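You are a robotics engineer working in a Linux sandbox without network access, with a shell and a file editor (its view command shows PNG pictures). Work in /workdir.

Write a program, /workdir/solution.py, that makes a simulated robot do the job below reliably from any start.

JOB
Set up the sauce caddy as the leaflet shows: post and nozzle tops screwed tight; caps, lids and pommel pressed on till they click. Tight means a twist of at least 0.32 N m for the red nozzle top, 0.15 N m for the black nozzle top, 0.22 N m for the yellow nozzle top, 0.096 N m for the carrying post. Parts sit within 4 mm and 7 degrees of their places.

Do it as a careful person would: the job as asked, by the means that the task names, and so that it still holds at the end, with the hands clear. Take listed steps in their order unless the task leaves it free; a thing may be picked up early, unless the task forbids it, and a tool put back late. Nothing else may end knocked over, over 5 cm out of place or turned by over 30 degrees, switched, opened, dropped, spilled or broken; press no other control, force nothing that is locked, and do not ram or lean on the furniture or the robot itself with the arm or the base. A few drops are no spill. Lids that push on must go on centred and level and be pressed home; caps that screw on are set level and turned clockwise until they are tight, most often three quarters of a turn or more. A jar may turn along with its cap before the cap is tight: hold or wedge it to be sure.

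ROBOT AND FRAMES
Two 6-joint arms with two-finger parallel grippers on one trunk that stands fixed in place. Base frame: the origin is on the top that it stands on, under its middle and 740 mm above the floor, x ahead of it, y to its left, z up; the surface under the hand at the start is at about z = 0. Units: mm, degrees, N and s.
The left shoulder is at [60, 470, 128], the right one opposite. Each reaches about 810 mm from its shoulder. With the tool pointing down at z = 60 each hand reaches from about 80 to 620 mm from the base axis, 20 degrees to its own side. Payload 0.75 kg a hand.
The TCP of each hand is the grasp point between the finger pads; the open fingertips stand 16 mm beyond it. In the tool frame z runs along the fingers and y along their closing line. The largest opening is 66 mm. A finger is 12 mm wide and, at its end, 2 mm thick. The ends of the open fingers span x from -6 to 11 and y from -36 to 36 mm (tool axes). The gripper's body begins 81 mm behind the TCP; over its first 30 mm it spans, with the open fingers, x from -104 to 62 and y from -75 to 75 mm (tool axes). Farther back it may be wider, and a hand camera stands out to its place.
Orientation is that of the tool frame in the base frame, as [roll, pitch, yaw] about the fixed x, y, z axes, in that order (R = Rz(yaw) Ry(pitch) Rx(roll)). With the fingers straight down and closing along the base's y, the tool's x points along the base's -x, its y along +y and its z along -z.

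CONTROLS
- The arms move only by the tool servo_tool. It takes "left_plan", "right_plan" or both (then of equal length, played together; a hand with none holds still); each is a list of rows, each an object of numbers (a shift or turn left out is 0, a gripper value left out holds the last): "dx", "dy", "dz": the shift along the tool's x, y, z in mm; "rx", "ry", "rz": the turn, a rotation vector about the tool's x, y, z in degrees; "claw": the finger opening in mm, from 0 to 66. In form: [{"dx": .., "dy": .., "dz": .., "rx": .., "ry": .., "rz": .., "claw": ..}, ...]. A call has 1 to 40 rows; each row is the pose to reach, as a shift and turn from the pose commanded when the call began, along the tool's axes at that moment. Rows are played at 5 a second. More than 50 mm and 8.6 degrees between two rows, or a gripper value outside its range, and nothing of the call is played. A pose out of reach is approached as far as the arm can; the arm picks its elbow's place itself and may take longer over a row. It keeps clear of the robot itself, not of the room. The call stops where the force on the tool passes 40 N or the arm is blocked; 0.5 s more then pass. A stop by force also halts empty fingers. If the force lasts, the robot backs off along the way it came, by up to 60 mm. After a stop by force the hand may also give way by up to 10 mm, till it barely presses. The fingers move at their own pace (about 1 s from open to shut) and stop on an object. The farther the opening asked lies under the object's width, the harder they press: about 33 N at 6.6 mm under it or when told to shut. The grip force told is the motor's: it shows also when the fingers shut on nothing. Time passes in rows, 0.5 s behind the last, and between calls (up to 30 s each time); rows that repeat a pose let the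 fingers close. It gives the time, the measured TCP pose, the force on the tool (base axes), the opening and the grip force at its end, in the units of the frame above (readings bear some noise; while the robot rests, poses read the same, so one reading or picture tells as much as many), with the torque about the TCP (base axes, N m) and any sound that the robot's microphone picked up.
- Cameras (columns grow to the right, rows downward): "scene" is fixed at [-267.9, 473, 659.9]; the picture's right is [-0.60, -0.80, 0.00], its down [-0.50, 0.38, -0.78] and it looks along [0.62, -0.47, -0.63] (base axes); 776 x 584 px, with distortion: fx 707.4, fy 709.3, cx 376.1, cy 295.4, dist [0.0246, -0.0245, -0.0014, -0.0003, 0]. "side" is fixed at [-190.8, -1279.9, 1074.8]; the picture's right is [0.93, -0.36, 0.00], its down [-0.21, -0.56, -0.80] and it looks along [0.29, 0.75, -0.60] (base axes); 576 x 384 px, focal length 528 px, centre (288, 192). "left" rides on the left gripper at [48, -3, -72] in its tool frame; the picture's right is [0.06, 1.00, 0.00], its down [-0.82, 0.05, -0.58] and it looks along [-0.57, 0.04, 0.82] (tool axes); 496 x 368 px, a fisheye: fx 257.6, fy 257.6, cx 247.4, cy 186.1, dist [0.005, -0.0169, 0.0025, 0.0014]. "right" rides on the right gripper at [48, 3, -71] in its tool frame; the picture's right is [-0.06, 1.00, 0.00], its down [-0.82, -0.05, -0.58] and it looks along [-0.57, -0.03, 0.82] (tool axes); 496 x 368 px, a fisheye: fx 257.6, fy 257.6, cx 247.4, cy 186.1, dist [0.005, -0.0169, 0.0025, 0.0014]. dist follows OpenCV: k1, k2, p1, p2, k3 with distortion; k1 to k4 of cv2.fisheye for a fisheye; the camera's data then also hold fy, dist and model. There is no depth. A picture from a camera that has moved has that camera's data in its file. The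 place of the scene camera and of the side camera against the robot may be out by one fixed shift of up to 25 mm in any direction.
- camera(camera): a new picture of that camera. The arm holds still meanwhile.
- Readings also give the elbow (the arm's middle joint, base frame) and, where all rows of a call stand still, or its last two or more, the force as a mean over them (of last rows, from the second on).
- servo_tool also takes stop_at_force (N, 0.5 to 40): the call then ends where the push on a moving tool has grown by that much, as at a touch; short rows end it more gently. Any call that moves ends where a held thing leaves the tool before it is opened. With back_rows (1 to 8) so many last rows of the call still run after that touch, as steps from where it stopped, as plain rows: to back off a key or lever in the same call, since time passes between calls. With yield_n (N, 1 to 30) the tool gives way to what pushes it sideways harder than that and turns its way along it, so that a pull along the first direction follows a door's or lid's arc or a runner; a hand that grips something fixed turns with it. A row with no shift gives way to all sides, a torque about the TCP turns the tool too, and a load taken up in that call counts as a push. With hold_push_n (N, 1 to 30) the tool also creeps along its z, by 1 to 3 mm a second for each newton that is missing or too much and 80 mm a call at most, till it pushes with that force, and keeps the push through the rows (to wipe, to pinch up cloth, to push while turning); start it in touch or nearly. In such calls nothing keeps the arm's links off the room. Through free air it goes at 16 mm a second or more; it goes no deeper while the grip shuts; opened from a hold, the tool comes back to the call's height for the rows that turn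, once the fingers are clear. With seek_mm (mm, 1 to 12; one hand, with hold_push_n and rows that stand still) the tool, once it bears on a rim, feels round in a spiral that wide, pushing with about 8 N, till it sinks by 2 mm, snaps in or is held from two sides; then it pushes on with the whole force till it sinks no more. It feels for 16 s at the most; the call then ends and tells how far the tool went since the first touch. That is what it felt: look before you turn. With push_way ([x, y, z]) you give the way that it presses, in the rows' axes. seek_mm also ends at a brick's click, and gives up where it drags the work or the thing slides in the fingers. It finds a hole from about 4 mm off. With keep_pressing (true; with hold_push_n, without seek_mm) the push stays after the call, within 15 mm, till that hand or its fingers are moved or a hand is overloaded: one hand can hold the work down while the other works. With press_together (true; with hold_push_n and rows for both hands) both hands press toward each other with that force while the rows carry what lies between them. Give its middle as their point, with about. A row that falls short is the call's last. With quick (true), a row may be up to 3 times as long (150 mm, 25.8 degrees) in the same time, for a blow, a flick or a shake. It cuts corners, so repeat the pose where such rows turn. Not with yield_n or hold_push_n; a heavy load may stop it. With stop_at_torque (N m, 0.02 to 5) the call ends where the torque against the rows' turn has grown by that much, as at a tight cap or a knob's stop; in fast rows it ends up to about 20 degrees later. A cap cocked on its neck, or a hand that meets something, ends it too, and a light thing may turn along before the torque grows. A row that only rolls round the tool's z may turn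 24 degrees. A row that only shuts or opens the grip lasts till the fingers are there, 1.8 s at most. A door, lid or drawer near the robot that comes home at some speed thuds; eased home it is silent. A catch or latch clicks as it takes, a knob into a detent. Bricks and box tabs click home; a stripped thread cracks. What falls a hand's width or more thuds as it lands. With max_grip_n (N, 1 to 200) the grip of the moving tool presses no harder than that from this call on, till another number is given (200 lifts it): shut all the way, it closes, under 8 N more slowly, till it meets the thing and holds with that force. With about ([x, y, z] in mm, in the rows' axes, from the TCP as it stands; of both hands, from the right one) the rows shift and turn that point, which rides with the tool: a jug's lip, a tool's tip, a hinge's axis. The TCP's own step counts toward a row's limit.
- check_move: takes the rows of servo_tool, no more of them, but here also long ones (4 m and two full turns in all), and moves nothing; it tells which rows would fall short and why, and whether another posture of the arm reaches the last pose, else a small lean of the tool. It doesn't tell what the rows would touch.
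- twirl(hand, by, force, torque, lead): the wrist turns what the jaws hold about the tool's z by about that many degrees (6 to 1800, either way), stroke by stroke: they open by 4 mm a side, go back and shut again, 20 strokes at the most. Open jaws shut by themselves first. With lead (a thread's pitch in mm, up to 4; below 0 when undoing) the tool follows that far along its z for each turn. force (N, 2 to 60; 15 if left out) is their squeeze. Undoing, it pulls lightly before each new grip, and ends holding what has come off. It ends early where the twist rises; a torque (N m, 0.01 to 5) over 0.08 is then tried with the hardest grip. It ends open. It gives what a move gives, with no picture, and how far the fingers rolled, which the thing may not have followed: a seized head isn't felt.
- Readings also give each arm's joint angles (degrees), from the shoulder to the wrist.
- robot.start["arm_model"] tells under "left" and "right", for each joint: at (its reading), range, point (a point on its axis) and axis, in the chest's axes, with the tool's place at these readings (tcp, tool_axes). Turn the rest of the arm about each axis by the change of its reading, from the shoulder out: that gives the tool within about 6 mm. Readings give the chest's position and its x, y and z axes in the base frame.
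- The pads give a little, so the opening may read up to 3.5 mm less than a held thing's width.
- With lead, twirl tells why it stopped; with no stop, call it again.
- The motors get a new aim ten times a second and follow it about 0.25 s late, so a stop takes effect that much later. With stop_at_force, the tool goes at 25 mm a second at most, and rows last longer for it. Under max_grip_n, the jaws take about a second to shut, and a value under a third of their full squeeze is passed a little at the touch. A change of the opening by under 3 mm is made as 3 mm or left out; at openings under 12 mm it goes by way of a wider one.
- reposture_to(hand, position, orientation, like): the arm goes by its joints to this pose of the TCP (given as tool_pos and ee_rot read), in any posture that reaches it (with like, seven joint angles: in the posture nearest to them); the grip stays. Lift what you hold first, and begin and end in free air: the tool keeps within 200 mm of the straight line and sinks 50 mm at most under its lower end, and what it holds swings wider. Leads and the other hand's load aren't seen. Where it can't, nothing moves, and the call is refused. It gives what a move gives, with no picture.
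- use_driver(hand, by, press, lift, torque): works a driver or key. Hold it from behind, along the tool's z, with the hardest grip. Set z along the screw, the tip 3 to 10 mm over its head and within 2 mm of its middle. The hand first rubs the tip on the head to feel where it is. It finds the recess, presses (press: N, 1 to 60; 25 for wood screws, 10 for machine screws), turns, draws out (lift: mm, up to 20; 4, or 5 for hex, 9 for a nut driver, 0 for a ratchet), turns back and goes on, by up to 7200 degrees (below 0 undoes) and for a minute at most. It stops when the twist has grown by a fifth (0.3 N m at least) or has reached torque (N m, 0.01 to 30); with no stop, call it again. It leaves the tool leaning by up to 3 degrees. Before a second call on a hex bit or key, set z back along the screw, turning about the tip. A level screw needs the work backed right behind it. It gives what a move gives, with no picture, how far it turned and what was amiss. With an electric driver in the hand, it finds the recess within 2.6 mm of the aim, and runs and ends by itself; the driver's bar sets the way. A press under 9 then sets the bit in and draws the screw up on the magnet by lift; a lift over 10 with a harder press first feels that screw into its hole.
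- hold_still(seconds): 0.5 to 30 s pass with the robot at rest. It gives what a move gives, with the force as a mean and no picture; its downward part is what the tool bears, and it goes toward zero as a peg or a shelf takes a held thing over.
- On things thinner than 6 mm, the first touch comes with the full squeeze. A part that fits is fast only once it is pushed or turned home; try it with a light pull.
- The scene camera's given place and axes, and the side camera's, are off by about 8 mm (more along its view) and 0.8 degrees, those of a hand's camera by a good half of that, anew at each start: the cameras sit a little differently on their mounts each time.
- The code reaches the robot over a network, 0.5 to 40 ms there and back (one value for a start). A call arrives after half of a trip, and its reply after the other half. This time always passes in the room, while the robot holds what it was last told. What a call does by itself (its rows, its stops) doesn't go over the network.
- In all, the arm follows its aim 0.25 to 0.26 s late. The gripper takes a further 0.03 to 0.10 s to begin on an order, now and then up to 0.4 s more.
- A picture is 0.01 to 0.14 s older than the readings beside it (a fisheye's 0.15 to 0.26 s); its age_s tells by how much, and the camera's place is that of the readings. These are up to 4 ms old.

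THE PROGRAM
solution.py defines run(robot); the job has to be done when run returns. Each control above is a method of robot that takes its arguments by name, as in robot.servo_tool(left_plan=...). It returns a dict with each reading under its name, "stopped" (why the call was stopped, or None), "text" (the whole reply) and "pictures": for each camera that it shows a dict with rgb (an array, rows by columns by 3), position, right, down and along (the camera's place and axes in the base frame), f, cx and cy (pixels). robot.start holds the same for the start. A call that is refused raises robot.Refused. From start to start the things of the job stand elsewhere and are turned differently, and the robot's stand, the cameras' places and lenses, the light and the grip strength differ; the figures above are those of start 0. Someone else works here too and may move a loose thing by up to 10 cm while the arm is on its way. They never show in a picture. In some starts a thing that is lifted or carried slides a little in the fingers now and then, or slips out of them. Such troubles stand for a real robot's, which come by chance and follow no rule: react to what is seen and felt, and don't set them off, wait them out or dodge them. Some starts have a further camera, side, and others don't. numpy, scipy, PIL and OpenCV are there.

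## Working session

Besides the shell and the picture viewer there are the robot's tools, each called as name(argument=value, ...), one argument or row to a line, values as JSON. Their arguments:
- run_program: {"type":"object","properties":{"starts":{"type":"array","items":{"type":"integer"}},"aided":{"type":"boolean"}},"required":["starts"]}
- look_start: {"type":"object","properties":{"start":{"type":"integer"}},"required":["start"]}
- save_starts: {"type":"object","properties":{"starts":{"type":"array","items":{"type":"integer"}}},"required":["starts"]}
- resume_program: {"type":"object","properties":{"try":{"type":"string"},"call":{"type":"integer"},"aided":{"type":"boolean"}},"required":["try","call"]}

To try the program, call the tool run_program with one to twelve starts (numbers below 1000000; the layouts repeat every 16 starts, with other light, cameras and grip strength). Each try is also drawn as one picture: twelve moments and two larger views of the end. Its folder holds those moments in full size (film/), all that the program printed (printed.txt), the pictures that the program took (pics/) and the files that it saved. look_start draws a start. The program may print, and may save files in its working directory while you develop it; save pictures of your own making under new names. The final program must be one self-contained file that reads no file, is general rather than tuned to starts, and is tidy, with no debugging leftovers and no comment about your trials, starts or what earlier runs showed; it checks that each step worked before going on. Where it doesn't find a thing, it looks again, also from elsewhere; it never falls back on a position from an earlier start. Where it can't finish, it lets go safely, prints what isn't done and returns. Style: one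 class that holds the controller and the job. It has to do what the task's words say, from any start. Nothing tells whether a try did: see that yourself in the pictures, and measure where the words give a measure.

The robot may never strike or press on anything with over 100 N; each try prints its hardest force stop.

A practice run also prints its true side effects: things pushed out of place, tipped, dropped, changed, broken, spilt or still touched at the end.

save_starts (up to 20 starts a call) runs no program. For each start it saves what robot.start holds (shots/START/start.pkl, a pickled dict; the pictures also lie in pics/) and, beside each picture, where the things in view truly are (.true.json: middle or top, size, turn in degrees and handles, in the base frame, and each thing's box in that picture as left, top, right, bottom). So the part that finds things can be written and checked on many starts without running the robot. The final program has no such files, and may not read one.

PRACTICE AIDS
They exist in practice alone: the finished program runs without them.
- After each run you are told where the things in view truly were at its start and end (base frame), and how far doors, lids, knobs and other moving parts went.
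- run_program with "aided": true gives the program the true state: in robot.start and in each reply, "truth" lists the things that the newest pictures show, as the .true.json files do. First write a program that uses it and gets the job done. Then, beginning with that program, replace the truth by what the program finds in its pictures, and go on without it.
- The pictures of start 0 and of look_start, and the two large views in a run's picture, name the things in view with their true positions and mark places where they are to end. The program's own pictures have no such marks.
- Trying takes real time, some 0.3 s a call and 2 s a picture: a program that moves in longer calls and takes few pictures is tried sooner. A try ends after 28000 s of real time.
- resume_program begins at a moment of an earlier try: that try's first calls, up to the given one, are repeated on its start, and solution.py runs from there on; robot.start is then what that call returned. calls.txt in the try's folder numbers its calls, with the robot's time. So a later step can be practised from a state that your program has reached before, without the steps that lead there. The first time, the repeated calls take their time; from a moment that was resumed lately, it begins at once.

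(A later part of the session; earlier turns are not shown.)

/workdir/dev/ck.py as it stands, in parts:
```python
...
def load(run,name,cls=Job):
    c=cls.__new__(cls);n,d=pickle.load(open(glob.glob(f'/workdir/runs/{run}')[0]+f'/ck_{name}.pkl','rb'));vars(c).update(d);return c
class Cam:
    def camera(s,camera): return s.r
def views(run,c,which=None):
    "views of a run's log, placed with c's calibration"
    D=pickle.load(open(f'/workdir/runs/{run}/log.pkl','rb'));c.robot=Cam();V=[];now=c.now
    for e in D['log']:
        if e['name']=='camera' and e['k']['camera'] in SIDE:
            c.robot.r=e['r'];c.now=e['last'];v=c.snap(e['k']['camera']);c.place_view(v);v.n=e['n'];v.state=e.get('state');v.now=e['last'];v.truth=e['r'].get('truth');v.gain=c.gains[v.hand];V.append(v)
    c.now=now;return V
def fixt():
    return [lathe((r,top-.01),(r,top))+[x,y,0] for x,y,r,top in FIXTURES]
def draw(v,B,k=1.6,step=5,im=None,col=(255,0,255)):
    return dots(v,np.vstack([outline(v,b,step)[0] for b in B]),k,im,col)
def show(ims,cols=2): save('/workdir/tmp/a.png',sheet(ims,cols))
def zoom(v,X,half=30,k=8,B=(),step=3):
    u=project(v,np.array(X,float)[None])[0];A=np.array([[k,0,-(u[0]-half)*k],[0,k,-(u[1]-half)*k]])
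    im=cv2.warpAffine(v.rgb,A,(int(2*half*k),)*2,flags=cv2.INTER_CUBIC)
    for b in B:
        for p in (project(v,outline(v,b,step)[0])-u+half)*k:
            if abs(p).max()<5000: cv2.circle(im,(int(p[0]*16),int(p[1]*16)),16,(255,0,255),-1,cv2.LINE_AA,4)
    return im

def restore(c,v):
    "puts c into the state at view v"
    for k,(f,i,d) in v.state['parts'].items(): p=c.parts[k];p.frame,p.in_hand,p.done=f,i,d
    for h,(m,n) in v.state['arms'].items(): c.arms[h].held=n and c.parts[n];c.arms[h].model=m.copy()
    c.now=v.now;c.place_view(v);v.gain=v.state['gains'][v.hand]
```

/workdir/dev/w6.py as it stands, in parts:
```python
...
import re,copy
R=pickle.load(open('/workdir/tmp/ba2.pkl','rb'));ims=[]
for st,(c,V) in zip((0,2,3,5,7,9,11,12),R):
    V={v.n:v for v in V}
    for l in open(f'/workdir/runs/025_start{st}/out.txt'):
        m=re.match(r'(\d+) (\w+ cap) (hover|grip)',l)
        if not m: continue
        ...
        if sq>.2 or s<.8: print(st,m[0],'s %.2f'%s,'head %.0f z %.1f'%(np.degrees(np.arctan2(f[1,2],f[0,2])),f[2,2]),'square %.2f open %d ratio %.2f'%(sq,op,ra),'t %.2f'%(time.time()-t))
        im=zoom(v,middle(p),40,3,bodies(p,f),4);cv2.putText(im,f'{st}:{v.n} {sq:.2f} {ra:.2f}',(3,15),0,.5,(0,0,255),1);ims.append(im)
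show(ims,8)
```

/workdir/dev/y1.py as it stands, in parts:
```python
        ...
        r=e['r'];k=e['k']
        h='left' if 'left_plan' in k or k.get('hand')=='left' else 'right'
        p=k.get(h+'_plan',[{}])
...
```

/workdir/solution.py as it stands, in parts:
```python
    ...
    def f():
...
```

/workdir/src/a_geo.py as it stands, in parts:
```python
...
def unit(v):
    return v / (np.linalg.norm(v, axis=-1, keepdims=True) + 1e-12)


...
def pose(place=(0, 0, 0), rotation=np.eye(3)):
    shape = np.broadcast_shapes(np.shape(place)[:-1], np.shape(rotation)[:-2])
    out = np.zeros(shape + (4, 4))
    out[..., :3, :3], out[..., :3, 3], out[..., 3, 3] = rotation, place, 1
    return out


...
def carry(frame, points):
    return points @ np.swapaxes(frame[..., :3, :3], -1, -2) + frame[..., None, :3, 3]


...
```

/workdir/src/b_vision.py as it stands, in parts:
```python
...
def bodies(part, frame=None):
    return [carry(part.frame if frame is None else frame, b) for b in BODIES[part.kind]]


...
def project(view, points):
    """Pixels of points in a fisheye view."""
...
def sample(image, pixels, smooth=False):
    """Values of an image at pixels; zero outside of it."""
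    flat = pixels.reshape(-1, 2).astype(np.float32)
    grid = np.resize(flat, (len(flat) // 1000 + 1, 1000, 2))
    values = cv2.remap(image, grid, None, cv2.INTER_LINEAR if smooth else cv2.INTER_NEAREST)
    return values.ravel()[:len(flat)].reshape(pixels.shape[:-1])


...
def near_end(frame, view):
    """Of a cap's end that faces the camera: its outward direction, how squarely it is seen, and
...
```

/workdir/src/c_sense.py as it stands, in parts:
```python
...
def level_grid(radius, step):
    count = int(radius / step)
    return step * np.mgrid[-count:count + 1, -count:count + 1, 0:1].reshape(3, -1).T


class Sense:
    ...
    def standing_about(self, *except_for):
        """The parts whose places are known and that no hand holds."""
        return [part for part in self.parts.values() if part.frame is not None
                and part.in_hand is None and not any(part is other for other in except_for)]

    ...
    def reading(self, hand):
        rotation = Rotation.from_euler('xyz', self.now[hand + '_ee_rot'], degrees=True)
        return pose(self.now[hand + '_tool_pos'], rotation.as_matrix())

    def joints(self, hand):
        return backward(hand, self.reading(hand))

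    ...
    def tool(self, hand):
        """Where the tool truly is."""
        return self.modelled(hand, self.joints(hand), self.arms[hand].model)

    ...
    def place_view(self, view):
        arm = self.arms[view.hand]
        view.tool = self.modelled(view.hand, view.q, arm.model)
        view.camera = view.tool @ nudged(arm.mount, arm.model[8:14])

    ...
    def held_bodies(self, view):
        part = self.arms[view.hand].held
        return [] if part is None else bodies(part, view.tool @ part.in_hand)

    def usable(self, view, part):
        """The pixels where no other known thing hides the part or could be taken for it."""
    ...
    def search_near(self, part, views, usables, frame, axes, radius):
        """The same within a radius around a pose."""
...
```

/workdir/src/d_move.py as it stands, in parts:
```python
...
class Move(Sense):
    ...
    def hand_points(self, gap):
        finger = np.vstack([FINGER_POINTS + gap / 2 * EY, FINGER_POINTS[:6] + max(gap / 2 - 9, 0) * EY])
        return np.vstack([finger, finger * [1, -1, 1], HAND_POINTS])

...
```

```bash
cd /workdir; cat runs/032_start0/out.txt | cut -c1-220
```

```text
>mount red nozzle [394] t=505.2
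  hand_over red nozzle -> {cost=15.65 hand=left grip=<[ 0.4 -0.4 18.5] z[ -0.    0.  -57.3]> lean=0 goal=<[-150.   130.2    0. ] z[-0.   0.  57.3]>}  [394]
  >take red nozzle left <[ 0.4 -0.4 18.5] z[ -0.    0.  -57.3]> [394] t=505.2
    refit red nozzle -> True 0.93 <[130.2 273.7   9. ] z[-0.   0.  57.3]> [396]
    refit red nozzle -> True 0.78 <[130.1 274.1   8.7] z[-0.   0.  57.3]> [399]
  take red nozzle -> True  [402]
  check_hold left -> 0.97 <[-1.2 -0.  17.1] z[  0.5   0.2 -57.3]> [404]
  sight red bottle -> 0.71 <[ 47.1 117.   15.1] z[-0.  -0.  57.3]> [404]
   entered [ 0.5 -1.9 12. ]
  check_hold left -> 0.99 <[-1.  -0.1 17.1] z[  0.5   0.3 -57.3]> [410]
  sight red bottle -> 0.79 <[ 47.2 117.9  15.1] z[-0.  -0.  57.3]> [410]
   entered [ 0.3 -2.5 11.8]
  check_hold left -> 0.98 <[-0.9 -0.1 17.2] z[  0.6   0.3 -57.3]> [414]
  sight red bottle -> 0.78 <[ 46.8 117.6  15.1] z[-0.  -0.  57.3]> [414]
   entered [ 1.2 -0.6 12. ]
  check_hold left -> 0.96 <[-0.7 -0.1 17.1] z[  0.6   0.3 -57.3]> [423]
  sight red bottle -> 0.77 <[ 46.7 118.3  15.1] z[-0.  -0.  57.3]> [423]
   entered [ 1.2 -3.1 12.1]
  check_hold left -> 0.97 <[-0.6 -0.2 17.1] z[  0.6   0.3 -57.3]> [428]
  sight red bottle -> 0.80 <[ 47.1 118.1  15.1] z[-0.  -0.  57.3]> [428]
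   entered [ 0.5 -2.5 12.2]
  check_hold left -> 0.97 <[-0.5 -0.1 17.1] z[  0.6   0.2 -57.3]> [433]
  sight red bottle -> 0.75 <[ 46.9 118.3  15.1] z[-0.  -0.  57.3]> [433]
   entered [0.6 0.2 5.6]
   down [ 0.6 -0.2  5.6]
  reach_round red nozzle -> left  [441]
   cant 12.5 [-0.4 -2.5  1.7] [-0.5  0.9  0. ]
   twists [ 0.  7. 25. 29. 50. 52. 58.]
  sight red nozzle -> 0.68 <[ 48.6 118.4 117. ] z[ 0.   0.  57.3]> [478]
mount red nozzle -> None  [478]
[('red squee', [326.0, 62.0, 72.0], 29.0, 0), ('red nozzl', [326.0, 62.0, 138.0], 85.0, 0), ('red tip c', [154.0, 141.0, 7.0], 59.0, 90)]
MARK red_nozzle call 478 t=618.0
>mount yellow cap [478] t=618.0
    refit yellow cap -> False 0.87 <[ 78.8 426.5   7. ] z[46.5 33.5 -0. ]> [480]
    refit yellow cap -> True 0.94 <[ 78.9 425.9   7. ] z[45.5 34.9 -0. ]> [482]
    refit yellow cap -> True 0.94 <[ 79.4 425.8   7. ] z[45.1 35.3 -0. ]> [484]
    refit yellow cap -> False 0.92 <[ 94.2 437.9   7. ] z[-45.5 -34.8  -0. ]> [486]
  inspect yellow cap -> None <[ 94.2 437.9   7. ] z[-45.5 -34.8  -0. ]> [486]
  righting yellow cap -> {cost=23.14 hand=left grip=<[-8.1  0.  16.2] z[ 45.8  -0.  -34.5]> lean=-37 goal=<[-179.7  -93.4    1.2] z[-5.  -8.6 56.4]>}  [486]
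  >take yellow cap left <[-8.1  0.  16.2] z[ 45.8  -0.  -34.5]> [486] t=636.7
    refit yellow cap -> True 0.82 <[ 93.  436.6   7. ] z[-45.4 -35.   -0. ]> [488]
    refit yellow cap -> True 0.85 <[ 92.  435.8   7. ] z[-44.8 -35.8  -0. ]> [490]
  take yellow cap -> True  [494]
    check_hold left -> 0.86 <[ 2.8  0.  20.3] z[-43.9   0.  -36.9]> [496]
    refit yellow cap -> True 0.85 <[-177.5  -91.1   -0. ] z[ 0.   0.  57.3]> [500]
  set_down left -> None  [500]
  hand_over yellow cap -> {cost=18.11 hand=right grip=<[ 0.2  0.4 21. ] z[  0.    0.  -57.3]> lean=0 goal=<[-150.2   -4.8    0. ] z[ 0.   0.  57.3]>}  [500]
  >take yellow cap right <[-0.   0.5 21. ] z[  0.    0.  -57.3]> [500] t=657.4
    refit yellow cap -> True 0.93 <[-179.2  -92.6    0. ] z[-0.   0.  57.3]> [503]
    refit yellow cap -> True 0.91 <[-178.9  -94.2   -0.1] z[-0.  -0.  57.3]> [506]
  take yellow cap -> True  [509]
  check_hold right -> 0.78 <[-4.2 -0.3 21. ] z[  2.6  -0.  -57.2]> [511]
  sight yellow nozzle -> 0.62 <[ 48.  -41.4 117.1] z[-0.  -0.  57.3]> [511]
   entered [-0.4 -0.8  5.9]
   press 6 [-0.  -0.1  0.4] [6.3, 7.2, 7.2] False
   [517 servo_tool] heard: snap
   press 12 [-0.4  0.2 -0.8] [-7.3, -6.7, 3.3] False
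   press 18 [-0.2  0.5 -1.2] [-0.4, -0.2, 14.5] False
   press 24 [-0.   1.  -1.7] [3.1, 3.0, 23.3] False
   press 30 [-0.4  0.6 -2.9] [1.6, 2.5, 26.5] False
   press 36 [ -0.9  -0.3 -10. ] [2.4, 3.6, 27.1] False
  sight yellow cap -> 0.05 <[ 48.  -41.4 146.1] z[ 0.   0.  57.3]> [525]
   sight 0.04839334107626791
!mount yellow cap Trouble('the yellow cap did not click') [525]
Traceback (most recent call last):
  File "/workdir/src/f_steps.py", line 93, in press_on
    raise Trouble(f'the {part.name} did not click')
d_move.Trouble: the yellow cap did not click
[('yellow sq', [324.0, -98.0, 72.0], 147.0, 0), ('yellow no', [324.0, -98.0, 138.0], -175.0, 0), ('yellow ti', [324.0, -98.0, 156.0], 37.0, 0)]
MARK yellow_cap call 527 t=697.3
>mount black cap [527] t=697.3
    refit black cap -> True 0.76 <[-128.6  473.2    7. ] z[39.7 41.3 -0. ]> [530]
   [532 servo_tool] left hand out of reach, approached as far as the arm can: row 14 (row 14: the arm would meet the robot's body; short by 4.0 mm and 2.0 degrees)
  !inspect black cap Trouble('the arm was stopped on its way') [532]
!mount black cap Trouble('the arm was stopped on its way') [532]
Traceback (most recent call last):
  File "/workdir/src/d_move.py", line 267, in travel
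    raise Trouble('the arm was stopped on its way')
d_move.Trouble: the arm was stopped on its way
[('black squ', [325.0, -18.0, 72.0], 40.0, 0), ('black noz', [325.0, -18.0, 138.0], -8.0, 0), ('black tip', [398.0, 368.0, 7.0], -128.0, 90)]
MARK black_cap call 534 t=717.5
>mount red cap [534] t=717.5
    refit red cap -> False 0.88 <[-118.1  203.5    7. ] z[-29.7 -49.    0. ]> [537]
    refit red cap -> False 0.93 <[-127.3  189.9    7. ] z[29.2 49.3 -0. ]> [540]
  inspect red cap -> None <[-127.3  189.9    7. ] z[29.2 49.3 -0. ]> [540]
  righting red cap -> {cost=15.42 hand=left grip=<[8.3 6.4 9.5] z[-47.1 -32.7   0. ]> lean=24 goal=<[-180.4  196.2    7. ] z[-0.  57.3 -0. ]>}  [540]
  >take red cap left <[8.3 6.4 9.5] z[-47.1 -32.7   0. ]> [540] t=731.8
    refit red cap -> True 0.85 <[-127.8  188.4    7. ] z[29.2 49.3 -0. ]> [543]
    refit red cap -> True 0.88 <[-128.   188.4    6.9] z[31.7 47.7 -0. ]> [547]
  take red cap -> True  [552]
    check_hold left -> 0.70 <[-2.3 -9.  14.5] z[-0.  57.3 -0. ]> [554]
    refit red cap -> True 0.87 <[-177.3  197.9    7. ] z[ 1.8 57.3 -0. ]> [558]
  set_down left -> None  [558]
  righting red cap -> {cost=1.71 hand=left grip=<[-10.5  -0.5   9.5] z[57.3  0.   0. ]> lean=0 goal=<[-179.8  196.4    7. ] z[-0.  57.3 -0. ]>}  [558]
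  >take red cap left <[-10.5  -0.5   9.5] z[57.3  0.   0. ]> [558] t=757.7
    refit red cap -> True 0.91 <[-176.8  198.1    7. ] z[-0.4 57.3 -0. ]> [560]
    refit red cap -> True 0.84 <[-176.4  198.2    6.9] z[-0.5 57.3 -0. ]> [563]
  take red cap -> True  [565]
    check_hold left -> 0.95 <[ 0.9 -9.   9.5] z[-0.  57.3 -0. ]> [567]
    refit red cap -> True 0.93 <[-181.   197.3    7. ] z[-0.2 57.3 -0. ]> [571]
  set_down left -> None  [571]
  righting red cap -> {cost=1.00 hand=left grip=<[-10.5  -0.5   9.5] z[57.3  0.   0. ]> lean=0 goal=<[-179.5  196.5    7. ] z[-0.  57.3 -0. ]>}  [571]
  >take red cap left <[-10.5  -0.5   9.5] z[57.3  0.   0. ]> [571] t=772.2
    refit red cap -> True 0.91 <[-181.   197.3    7. ] z[-0.1 57.3 -0. ]> [573]
    refit red cap -> True 0.79 <[-182.4  197.5    6.9] z[ 1.2 57.3 -0. ]> [575]
  take red cap -> True  [579]
    check_hold left -> 0.79 <[-5.1 -9.  14.1] z[-0.  57.3 -0. ]> [581]
    refit red cap -> True 0.92 <[-161.1  198.6    7. ] z[-1.7 57.3 -0. ]> [585]
  set_down left -> None  [585]
  righting red cap -> {cost=1.05 hand=left grip=<[-10.5  -0.5   9.5] z[57.3 -0.   0. ]> lean=0 goal=<[-179.3  196.6    7. ] z[ 0.  57.3 -0. ]>}  [585]
  >take red cap left <[-10.5  -0.5   9.5] z[57.3 -0.   0. ]> [585] t=786.4
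    refit red cap -> True 0.92 <[-161.5  198.8    7. ] z[-2.4 57.3 -0. ]> [587]
    refit red cap -> True 0.70 <[-163.8  197.3    7. ] z[ 1.7 57.3  0. ]> [589]
  take red cap -> True  [593]
    check_hold left -> 0.67 <[-5.4 -9.  14.3] z[-0.  57.3 -0. ]> [595]
    refit red cap -> True 0.92 <[-175.4  199.8    7. ] z[-5.  57.1 -0. ]> [599]
  set_down left -> None  [599]
  righting red cap -> {cost=1.01 hand=left grip=<[-10.5  -0.5   9.5] z[57.3 -0.   0. ]> lean=0 goal=<[-146.8  242.     7. ] z[-14.8  55.3  -0. ]>}  [599]
  >take red cap left <[-10.5  -0.5   9.5] z[57.3 -0.   0. ]> [599] t=800.6
    refit red cap -> True 0.89 <[-176.2  199.9    7. ] z[-2.1 57.3 -0. ]> [601]
    refit red cap -> True 0.77 <[-177.   200.     6.9] z[-3.8 57.2 -0. ]> [603]
  take red cap -> True  [606]
    check_hold left -> 0.87 <[-2.7 -9.  12.2] z[ 0.  57.3  0. ]> [608]
    refit red cap -> True 0.92 <[-144.5  245.9    7. ] z[-16.3  54.9   0. ]> [612]
  set_down left -> None  [612]
  righting red cap -> {cost=0.96 hand=left grip=<[-10.5  -0.5   9.5] z[57.3  0.  -0. ]> lean=0 goal=<[-146.8  242.     7. ] z[-14.8  55.3   0. ]>}  [612]
  >take red cap left <[-10.5  -0.5   9.5] z[57.3  0.  -0. ]> [612] t=814.0
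    refit red cap -> True 0.90 <[-145.3  245.5    7. ] z[-14.2  55.5  -0. ]> [614]
    refit red cap -> True 0.81 <[-146.   245.9    7. ] z[-15.5  55.2  -0. ]> [616]
  take red cap -> True  [620]
    check_hold left -> 0.96 <[-0.9 -9.  10.6] z[ 0.  57.3  0. ]> [622]
    refit red cap -> True 0.91 <[-150.6  243.3    7. ] z[-15.5  55.2  -0. ]> [626]
  set_down left -> None  [626]
  righting red cap -> {cost=0.98 hand=left grip=<[-10.5  -0.5   9.5] z[57.3 -0.   0. ]> lean=0 goal=<[-146.9  241.9    7. ] z[-14.8  55.3  -0. ]>}  [626]
  >take red cap left <[-10.5  -0.5   9.5] z[57.3 -0.   0. ]> [626] t=828.4
    refit red cap -> True 0.91 <[-151.   243.3    7. ] z[-15.   55.3  -0. ]> [628]
    refit red cap -> True 0.77 <[-152.5  243.1    7. ] z[-14.1  55.5  -0. ]> [630]
  take red cap -> True  [633]
    check_hold left -> 0.95 <[-1.2 -9.   8.3] z[-0.  57.3 -0. ]> [635]
    refit red cap -> True 0.90 <[-141.6  242.9    7. ] z[-13.7  55.6  -0. ]> [639]
  set_down left -> None  [639]
  righting red cap -> {cost=1.01 hand=left grip=<[-10.5  -0.5   9.5] z[57.3  0.   0. ]> lean=0 goal=<[-147.   241.8    7. ] z[-14.8  55.3  -0. ]>}  [639]
  >take red cap left <[-10.5  -0.5   9.5] z[57.3  0.   0. ]> [639] t=841.7
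    refit red cap -> True 0.91 <[-141.5  242.8    7. ] z[-13.7  55.6  -0. ]> [641]
    refit red cap -> True 0.74 <[-142.9  243.     7. ] z[-14.   55.6  -0. ]> [643]
  take red cap -> True  [646]
    check_hold left -> 0.93 <[-0.4 -9.   9.3] z[-0.  57.3 -0. ]> [648]
    refit red cap -> True 0.92 <[-145.7  243.     7. ] z[-13.8  55.6  -0. ]> [652]
  set_down left -> None  [652]
!mount red cap Trouble('there is no way to take the red cap') [652]
Traceback (most recent call last):
  File "/workdir/src/e_job.py", line 361, in fetch
    raise Trouble(f'there is no way to take the {part.name}')
d_move.Trouble: there is no way to take the red cap
[('red squee', [326.0, 62.0, 72.0], 29.0, 0), ('red nozzl', [326.0, 62.0, 138.0], 85.0, 0), ('red tip c', [129.0, 196.0, 7.0], 14.0, 90)]
MARK red_cap call 654 t=857.9
>mount green pot [654] t=857.9
  >take green pot right <[-1.6  0.4 44.4] z[ 11.5  -3.1 -56. ]> [654] t=857.9
    !refit green pot Trouble('the green pot is not where it was') [657]
  !take green pot Trouble('the green pot is not where it was') [657]
!mount green pot Trouble('the green pot is not where it was') [657]
Traceback (most recent call last):
  File "/workdir/src/e_job.py", line 153, in refit
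    raise Trouble(f'the {part.name} is not where it was')
d_move.Trouble: the green pot is not where it was
[('green rel', [396.0, -219.0, 31.0], -89.0, 0), ('green pot', [219.0, -373.0, 15.0], -177.0, 0)]
MARK green_pot call 659 t=865.2
>mount orange pot [659] t=865.2
  >take orange pot right <[-1.7  0.  44.4] z[ 11.9  -0.  -56. ]> [659] t=865.2
    refit orange pot -> True 0.94 <[ -65.  -236.8    9.3] z[ 0.  -0.  57.3]> [661]
    refit orange pot -> True 0.93 <[ -65.  -236.     8.6] z[ 0.   0.  57.3]> [664]
  take orange pot -> True  [667]
  check_hold right -> 0.75 <[ 7.3 -0.2 41.2] z[-11.9   0.1 -56. ]> [669]
   entered [-0.6  0.3 11.9]
  check_hold right -> 0.80 <[ 7.7 -0.4 40.3] z[-12.    0.1 -56. ]> [675]
   entered [ 2.   2.7 14.2]
  check_hold right -> 0.88 <[ 7.7 -0.5 40.1] z[-11.9   0.1 -56. ]> [683]
   entered [ 0.5  0.8 14.3]
  check_hold right -> 0.88 <[ 7.7 -0.7 40.2] z[-11.7   0.1 -56.1]> [688]
   entered [ 0.9  1.2 13.6]
  check_hold right -> 0.89 <[ 7.7 -0.6 40.1] z[-11.4  -0.  -56.1]> [694]
   entered [-0.2  1.3 14.4]
  check_hold right -> 0.91 <[ 7.7 -0.6 40.1] z[-11.2  -0.1 -56.2]> [702]
   entered [-1.6  0.5  6.6]
   down [-1.6  0.   0.8]
  refit orange pot -> True 0.77 <[-51.4  38.1  15.3] z[ 0.   0.  57.3]> [709]
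mount orange pot -> None  [709]
[('orange re', [226.0, -18.0, 37.0], -36.0, 0)]
MARK orange_pot call 709 t=909.0
>mount blue pot [709] t=909.0
  >take blue pot right <[-1.6 -0.4 44.4] z[ 11.5   3.1 -56. ]> [709] t=909.0
    refit blue pot -> True 0.88 <[  64.1 -204.3    9.2] z[ 0.   0.  57.3]> [711]
    refit blue pot -> True 0.57 <[  61.2 -203.7    8.9] z[ 0.   0.  57.3]> [713]
  take blue pot -> True  [717]
  check_hold right -> 0.49 <[-2.7 -0.3 46.4] z[ -3.1   0.1 -57.2]> [719]
   entered [ 0.2  2.4 10.9]
  check_hold right -> 0.51 <[-2.7 -0.3 46.5] z[ -3.    0.1 -57.2]> [724]
   entered [-0.3  2.6 10.7]
  check_hold right -> 0.54 <[-2.4 -0.3 46.5] z[ -3.1   0.1 -57.2]> [729]
   entered [-0.5  1.5 11.4]
  check_hold right -> 0.52 <[ 0.9 -0.1 45.6] z[ -9.2   0.1 -56.6]> [734]
   entered [-0.8  0.8 10.8]
  check_hold right -> 0.57 <[ 0.9 -0.4 45.6] z[ -9.2   0.2 -56.6]> [740]
   entered [ 0.1  2.  11.4]
  check_hold right -> 0.57 <[ 0.8 -0.7 45.7] z[ -9.2   0.3 -56.6]> [745]
   entered [ 0.7  2.6 11.9]
  check_hold right -> 0.59 <[ 4.1 -0.8 45.4] z[-20.6   0.4 -53.5]> [750]
   entered [ 1.4  4.  13. ]
  check_hold right -> 0.62 <[ 4.6 -0.9 46.1] z[-21.    0.4 -53.3]> [754]
   entered [-0.3  3.   8.4]
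   down [-0.   3.1  1.3]
  refit blue pot -> True 0.66 <[-51.8 -41.2  15. ] z[-0.  -0.  57.3]> [761]
mount blue pot -> None  [761]
[('blue reli', [225.0, -99.0, 37.0], 66.0, 0)]
MARK blue_pot call 761 t=958.7
>mount green lid [761] t=958.7
  hand_over green lid -> {cost=inf}  [761]
!mount green lid Trouble('there is no way to take the green lid') [761]
Traceback (most recent call last):
  File "/workdir/src/e_job.py", line 361, in fetch
    raise Trouble(f'there is no way to take the {part.name}')
d_move.Trouble: there is no way to take the green lid
[('green rel', [396.0, -219.0, 31.0], -89.0, 0), ('green pot', [219.0, -373.0, 15.0], -177.0, 0)]
MARK green_lid call 763 t=964.8
>mount orange lid [763] t=964.8
  hand_over orange lid -> {cost=inf}  [763]
!mount orange lid Trouble('there is no way to take the orange lid') [763]
Traceback (most recent call last):
  File "/workdir/src/e_job.py", line 361, in fetch
    raise Trouble(f'there is no way to take the {part.name}')
d_move.Trouble: there is no way to take the orange lid
[('orange re', [226.0, -18.0, 37.0], -36.0, 0)]
MARK orange_lid call 765 t=973.1
>mount blue lid [765] t=973.1
  hand_over blue lid -> {cost=inf}  [765]
!mount blue lid Trouble('there is no way to take the blue lid') [765]
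Traceback (most recent call last):
  File "/workdir/src/e_job.py", line 361, in fetch
    raise Trouble(f'there is no way to take the {part.name}')
d_move.Trouble: there is no way to take the blue lid
[('blue reli', [225.0, -99.0, 37.0], 66.0, 0)]
MARK blue_lid call 767 t=981.1
>mount first spoon [767] t=981.1
  >take first spoon right <[ 1.  -3.7 63.8] z[ -6.   22.5 -52.3]> [767] t=981.1
    refit first spoon -> True 0.39 <[151.1  15.5   9.1] z[-0.5 -0.1 57.3]> [769]
    refit first spoon -> True 0.08 <[150.9  15.4   9.1] z[-0.4 -0.  57.3]> [773]
  take first spoon -> True  [775]
  check_hold right -> 0.06 <[24.6 -0.  61.5] z[-23.3   0.  -52.3]> [777]
   entered [-3.4  2.7 20.2]
   down [-3.6  2.3  2. ]
  refit first spoon -> True 0.04 <[ -54.7 -117.9   15. ] z[-0.   0.  57.3]> [783]
mount first spoon -> None  [783]
[('relish sp', [427.0, 60.0, 60.0], -90.0, 0), ('relish sp', [427.0, 10.0, 60.0], -90.0, 0), ('relish sp', [219.0, -175.0, 66.0], -95.0, 0)]
MARK first_spoon call 783 t=999.9
>mount second spoon [783] t=999.9
  >take second spoon right <[ 1.5 -5.6 62.8] z[ -8.7  32.5 -46.4]> [783] t=999.9
    refit second spoon -> True 0.18 <[150.7  65.1   9. ] z[-0.2 -0.  57.3]> [785]
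    refit second spoon -> True 0.06 <[150.5  64.9   8.9] z[-0.2 -0.  57.3]> [789]
  take second spoon -> True  [792]
  check_hold right -> 0.11 <[31.   0.  54.3] z[-33.5  -0.  -46.5]> [794]
   entered [-2.7  5.2 20.6]
   down [-2.5  5.4  8.2]
  refit second spoon -> True 0.04 <[  -1.  -118.3   15. ] z[-0.2 -0.  57.3]> [800]
mount second spoon -> None  [800]
[('relish sp', [427.0, 60.0, 60.0], -90.0, 0), ('relish sp', [274.0, -174.0, 66.0], -103.0, 0), ('relish sp', [219.0, -175.0, 66.0], -95.0, 0)]
MARK second_spoon call 800 t=1021.5
>mount third spoon [800] t=1021.5
  >take third spoon right <[ 1.5 -5.6 62.8] z[ -8.7  32.5 -46.4]> [800] t=1021.5
    refit third spoon -> True 0.04 <[150.5 115.2   9. ] z[-0.1 -0.  57.3]> [802]
    refit third spoon -> True 0.03 <[150.1 115.1   9.1] z[ 0.   0.  57.3]> [805]
  take third spoon -> True  [808]
  check_hold right -> 0.03 <[30.3 -0.  53.7] z[-33.6   0.  -46.4]> [810]
   entered [-3.1  3.6 20.6]
   down [-2.7  2.2  2.1]
  refit third spoon -> True 0.16 <[  53.6 -118.2   15. ] z[-0.2 -0.  57.3]> [816]
mount third spoon -> None  [816]
[('relish sp', [329.0, -176.0, 66.0], -95.0, 0), ('relish sp', [274.0, -174.0, 66.0], -103.0, 0), ('relish sp', [219.0, -175.0, 66.0], -95.0, 0)]
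MARK third_spoon call 816 t=1040.3
>mount pommel [816] t=1040.3
  >take pommel right <[-0.5 -0.  33. ] z[  0.    0.  -57.3]> [816] t=1040.3
    refit pommel -> True 0.96 <[132.9 -99.3   9. ] z[ 0.   0.  57.3]> [818]
    refit pommel -> True 0.96 <[ 134.7 -100.2    9.1] z[ 0.   0.  57.3]> [821]
  take pommel -> True  [823]
  check_hold right -> 0.80 <[-6.5 -0.8 33. ] z[  5.8   0.1 -57. ]> [825]
   entered [ 0.2  0.  16.1]
  check_hold right -> 0.89 <[-6.2 -1.  32.8] z[  5.7   0.1 -57. ]> [831]
   entered [ 0.9 -0.1 16.4]
  check_hold right -> 0.93 <[-6.  -1.1 32.6] z[  5.5   0.1 -57. ]> [836]
   entered [ 0.3  0.3 16.6]
  check_hold right -> 0.92 <[-5.6 -1.1 32.3] z[  5.4   0.2 -57. ]> [841]
   entered [ 0.4  0.3 16.8]
  check_hold right -> 0.92 <[-5.3 -1.  32.1] z[  5.2   0.2 -57.1]> [846]
   entered [-0.3  0.  17.1]
  check_hold right -> 0.91 <[-5.  -1.  31.8] z[  5.1   0.2 -57.1]> [851]
   entered [ 2.  -0.1 16.3]
  check_hold right -> 0.92 <[-5.8 -1.1 31.4] z[  5.3   0.2 -57.1]> [856]
   entered [-0.7 -0.3 16.4]
  check_hold right -> 0.93 <[-6.  -1.  31.6] z[  5.3   0.2 -57.1]> [865]
   entered [-0.7  0.2 13. ]
  check_hold right -> 0.96 <[-6.1 -1.  31.7] z[  5.4   0.1 -57. ]> [871]
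   entered [ 1.5  0.1 16.3]
  check_hold right -> 0.94 <[-6.2 -1.  31.9] z[  5.5   0.1 -57. ]> [876]
   entered [ 0.6  0.7 16.2]
  check_hold right -> 0.93 <[-6.3 -1.  32.1] z[  5.5   0.1 -57. ]> [882]
   entered [ 0.5  0.5 16.2]
  check_hold right -> 0.92 <[-6.3 -1.  32.1] z[  5.6   0.1 -57. ]> [886]
   entered [ 0.3  0.4 16.2]
  check_hold right -> 0.92 <[-6.3 -0.9 32.2] z[  5.7   0.1 -57. ]> [890]
   entered [ 0.3 -0.1  6.9]
   press 6 [0.2 0.3 4.4] [7.2, 13.7, 7.4] False
   press 12 [-0.3 -0.2  4.2] [1.9, -0.2, 6.5] False
   press 18 [-0.5 -0.1  3.6] [1.4, 0.6, 14.5] False
   [897 servo_tool] heard: snap
   press 24 [-1.2  0.3  2.7] [-0.2, -2.9, 15.4] False
   press 30 [-1.7  0.2  1.1] [9.6, 14.0, 29.8] False
   press 36 [-3.2 -0.4 -1.8] [4.5, 3.5, 26.4] False
  sight pommel -> 0.78 <[ -3.3  -0.4 173. ] z[ 0.   0.  57.3]> [903]
   sight 0.7777764573494308
!mount pommel Trouble('the pommel did not click') [903]
Traceback (most recent call last):
  File "/workdir/src/f_steps.py", line 93, in press_on
    raise Trouble(f'the {part.name} did not click')
d_move.Trouble: the pommel did not click
[]
MARK pommel call 905 t=1118.4
MARK end call 905 t=1118.4
```

```bash
cd /workdir
cd dev; cat > w2.py <<'E'
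from ck import *
# python w2.py RUN part n...  overlay state AFTER the look (next snapshot)
run=sys.argv[1];ns=[int(a) for a in sys.argv[2:]];c=load(run,'end');ims=[]
V=views(run,c)
for v,w in zip(V,V[1:]+V[-1:]):
    if v.n in ns:
        restore(c,v)
        B=[TRAY,PLATE]+fixt()+[b for p in c.standing_about() for b in bodies(p)]+c.held_bodies(v)
        k=1.3 if len(ns)>4 else 1.9
        im=draw(v,B,k,7);cv2.putText(im,str(v.n),(5,20),0,.7,(255,255,255),2);ims.append(im)
show(ims,3 if len(ns)>4 else 2)
E
python w2.py 032_start0 530 525 719 769 777 825
```

```text
(no output)
```

View /workdir/tmp/a.png

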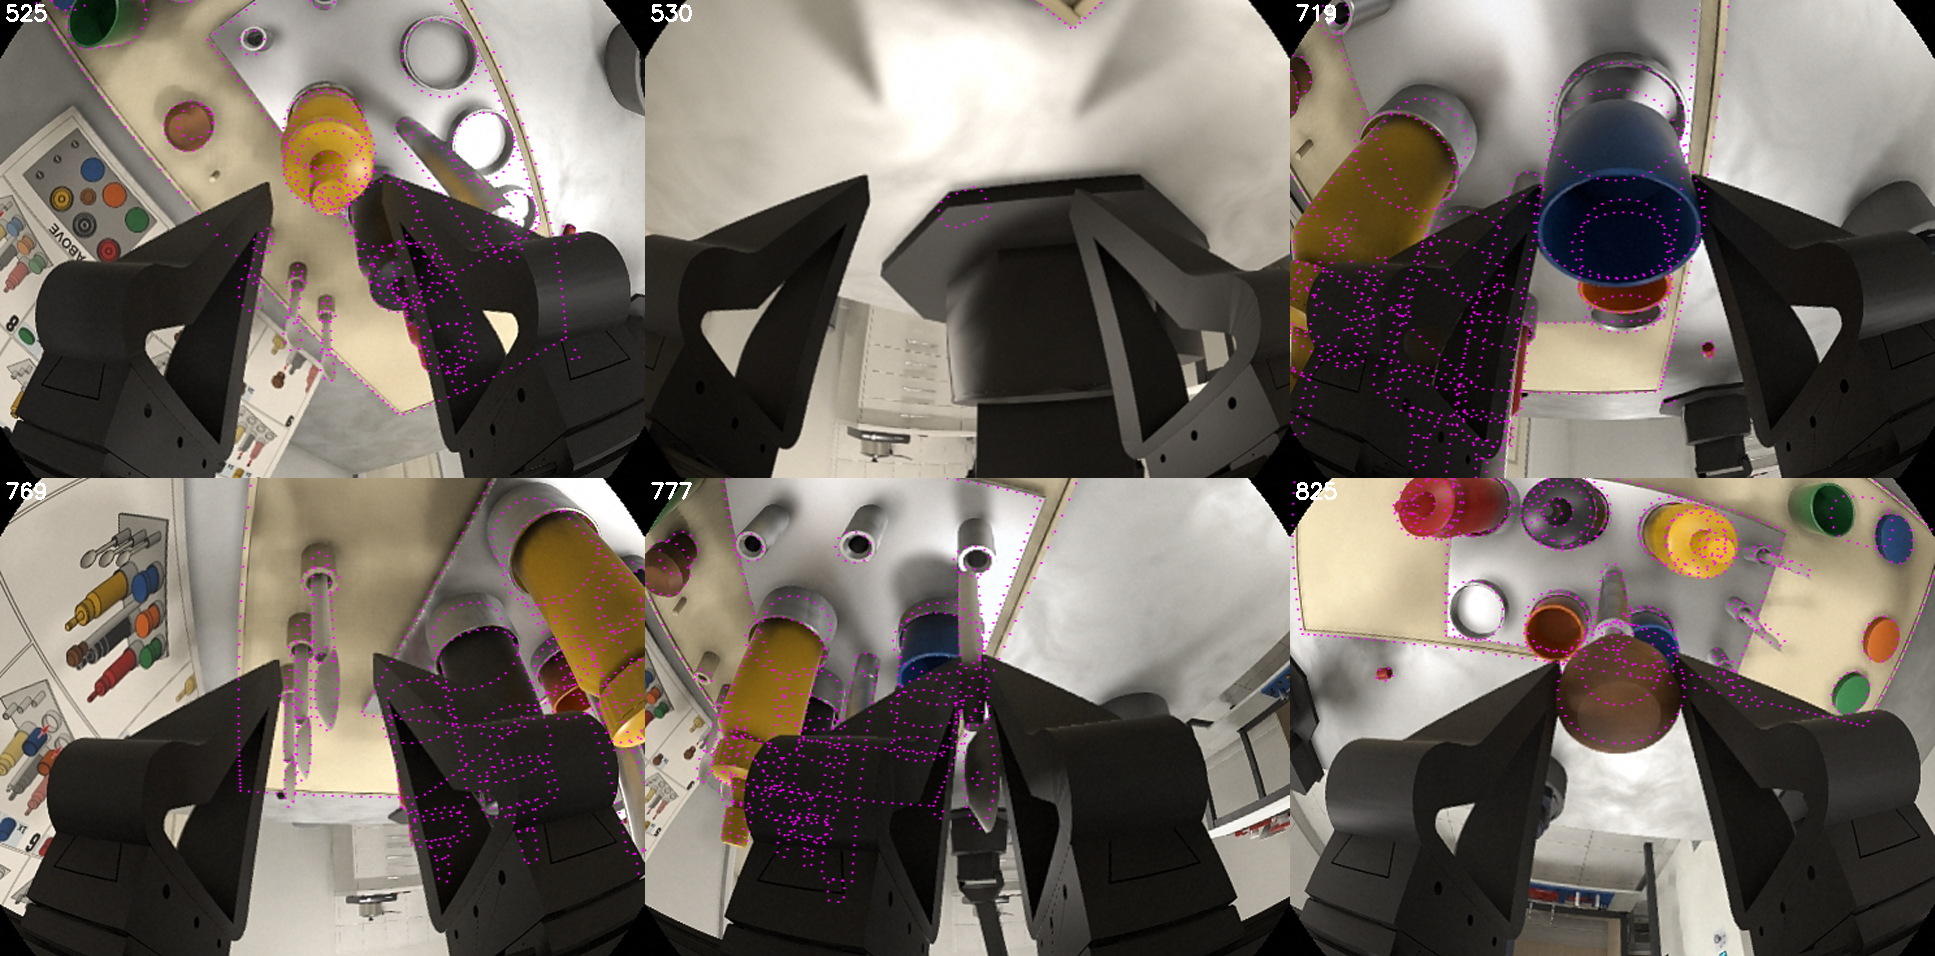

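```bash
cd /workdir/dev; cat > w7.py <<'E'
from ck import *
run='032_start0';c=load(run,'end');ims=[]
V=views(run,c)
for v,w in zip(V,V[1:]+V[-1:]):
    if v.n in (480,482,484,486,537,540):
        restore(c,w);f=c.parts['yellow cap' if v.n<500 else 'red cap'].frame;restore(c,v)
        o,sq,ra=near_end(f,v);im=zoom(v,f[:3,3]+9*f[:3,2],40,4);cv2.putText(im,f'{v.n} {sq:.2f} {ra:.2f}',(3,15),0,.5,(0,0,255),1);ims.append(im)
    if v.n in (769,773,777,783,794,800,805,810,816):
        restore(c,v);p=c.parts[('first' if v.n<784 else 'second' if v.n<801 else 'third')+' spoon'];f=p.frame if p.in_hand is None else v.tool@p.in_hand
        ims.append(zoom(v,f[:3,3]+60*f[:3,2],100,1.6,bodies(p,f),12))
show(ims,5)
D=pickle.load(open(f'/workdir/runs/{run}/log.pkl','rb'))
for e in D['log']:
    if e['n']==532:
        c.now=e['r'];T=c.reading('left');P=carry(T,c.hand_points(66));d=np.hypot(P[:,0]-60,P[:,1]-470);print(T[:3,3],T[:3,2],c.joints('left'),d.min(),P[d.argmin()])
for st in (0,2,3,5,7,9,11,12):
  D=pickle.load(open(f'/workdir/runs/025_start{st}/log.pkl','rb'))
  for e in D['log']:
    if "robot's body" in e['r']['text']:
        h='left' if 'left_plan' in e['k'] else 'right';c.now=e['r'];T=c.reading(h);P=carry(T,c.hand_points(66));d=np.hypot(P[:,0]-60,abs(P[:,1])-470);print(st,T[:3,3],T[:3,2],c.joints(h),d.min(),P[d.argmin()],np.hypot(P[:,0],P[:,1]).min())
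E
python w7.py
```

```text
[211.1 439.5  47.8] [-0.2 -0.1 -1. ] [   2.9  -20.1  148.6    7.5   61.9 -146.5] 92.76894912414859 [130.1 409.2 153.1]
3 [ 215.5 -389.7   40.9] [-0. -0. -1.] [ 29.8 -21.3 150.2  -2.7  52.6  63.2] 97.68678331703379 [ 150.8 -434.   124.2] 380.2403419892229
7 [ -26.2 -300.2   26.1] [-0.4 -0.1 -0.9] [  93.5  -12.8  150.9   29.1   51.1 -120.5] 111.89997420110606 [  38.5 -360.2   95. ] 210.28489333986937
```

View /workdir/tmp/a.png

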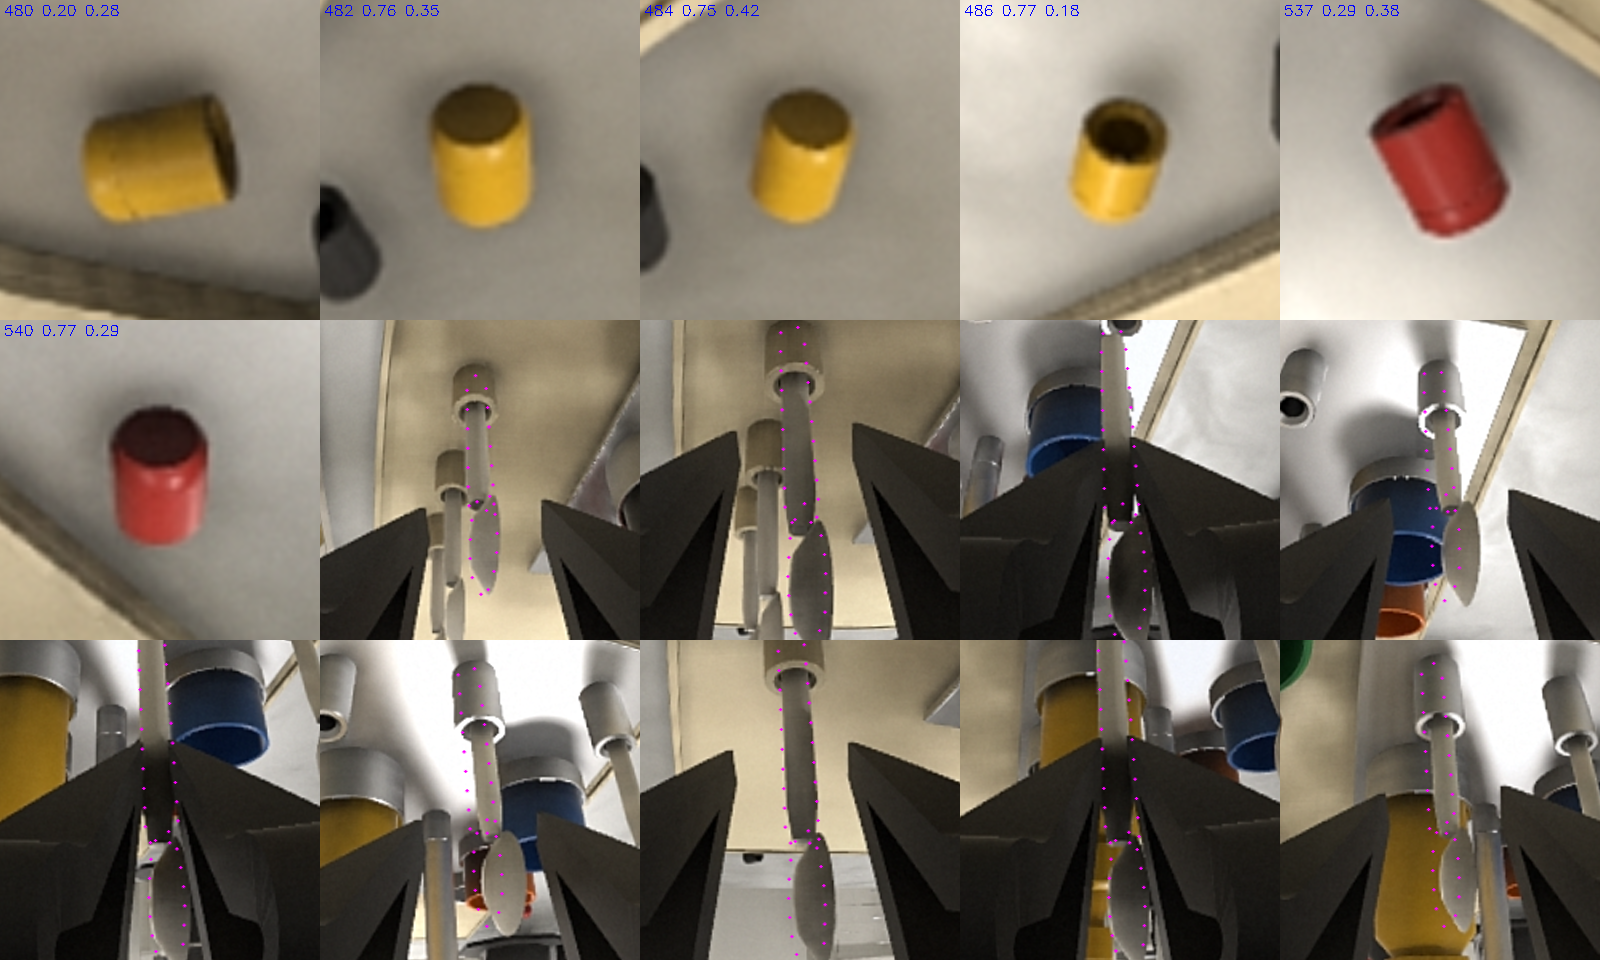

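```bash
cd /workdir/dev; cat > w8.py <<'E'
from ck import *
import re
def ends(frame,view):
    eye, centre = view.camera[:3, 3], carry(frame, 9 * EZ[None])[0]
    outward = frame[:3, 2] * np.sign(frame[:3, 2] @ (eye - centre))
    end = centre + 9 * outward
    light = view.rgb.max(-1).astype(np.float32);ring=CIRCLE @ frame[:3, :3].T
    best=[]
    for d in level_grid(1,1):
        e=end+frame[:3,:3]@d
        m=np.mean(sample(light, project(view, e + 1.8 * ring), True));a=np.percentile(sample(light, project(view, e + 5.2 * ring), True),35)
        best.append((m+2)/(a+2))
    return outward @ unit(eye - end),best[4],min(best)
ims=[]
def add(v,f,tag):
    sq,a,b=ends(f,v)
    if sq>.4:
        im=zoom(v,f[:3,3]+9*f[:3,2],32,3.2);im=np.uint8(255*(im/255.)**.6);cv2.putText(im,f'{tag} {sq:.2f}',(3,15),0,.5,(0,0,255),1);cv2.putText(im,f'{a:.2f} {b:.2f}',(3,195),0,.6,(0,0,255),2);ims.append(im)
R=pickle.load(open('/workdir/tmp/ba2.pkl','rb'))
for st,(c,V) in zip((0,2,3,5,7,9,11,12),R):
    V={v.n:v for v in V}
    for l in open(f'/workdir/runs/025_start{st}/out.txt'):
        m=re.match(r'(\d+) (\w+ cap) (hover|grip)',l)
        if not m: continue
        v,p=V[int(m[1])],c.parts[m[2]];c.place_view(v)
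        us=c.usable(v,p);s,f=c.search_near(p,[v],[us],p.frame,[EZ,*LYING[:6]],9)
        if s>.5: add(v,f,f'{st}:{v.n}')
run='032_start0';c=load(run,'end');V=views(run,c)
for v,w in zip(V,V[1:]+V[-1:]):
    if v.n in (482,484,486,488,500,503,506,540,543,547,558):
        restore(c,w);f=c.parts['yellow cap' if v.n<520 else 'red cap'].frame;restore(c,v);add(v,f,v.n)
show(ims,8)
D=pickle.load(open(f'/workdir/runs/{run}/log.pkl','rb'))
for e in D['log']:
    if 403<=e['n']<=440 and e['name']!='camera':
        c.now=e['r'];p=e['k']['left_plan'];print(e['n'],len(p),c.tool('left')[:3,3],c.joints('left').round(1),e['r']['left_force'])
E
python w8.py
```

```text
Traceback (most recent call last):
  File "/workdir/dev/w8.py", line 19, in <module>
    R=pickle.load(open('/workdir/tmp/ba2.pkl','rb'))
AttributeError: Can't get attribute 'Job' on <module 'e_job' from '/workdir/src/e_job.py'>
```

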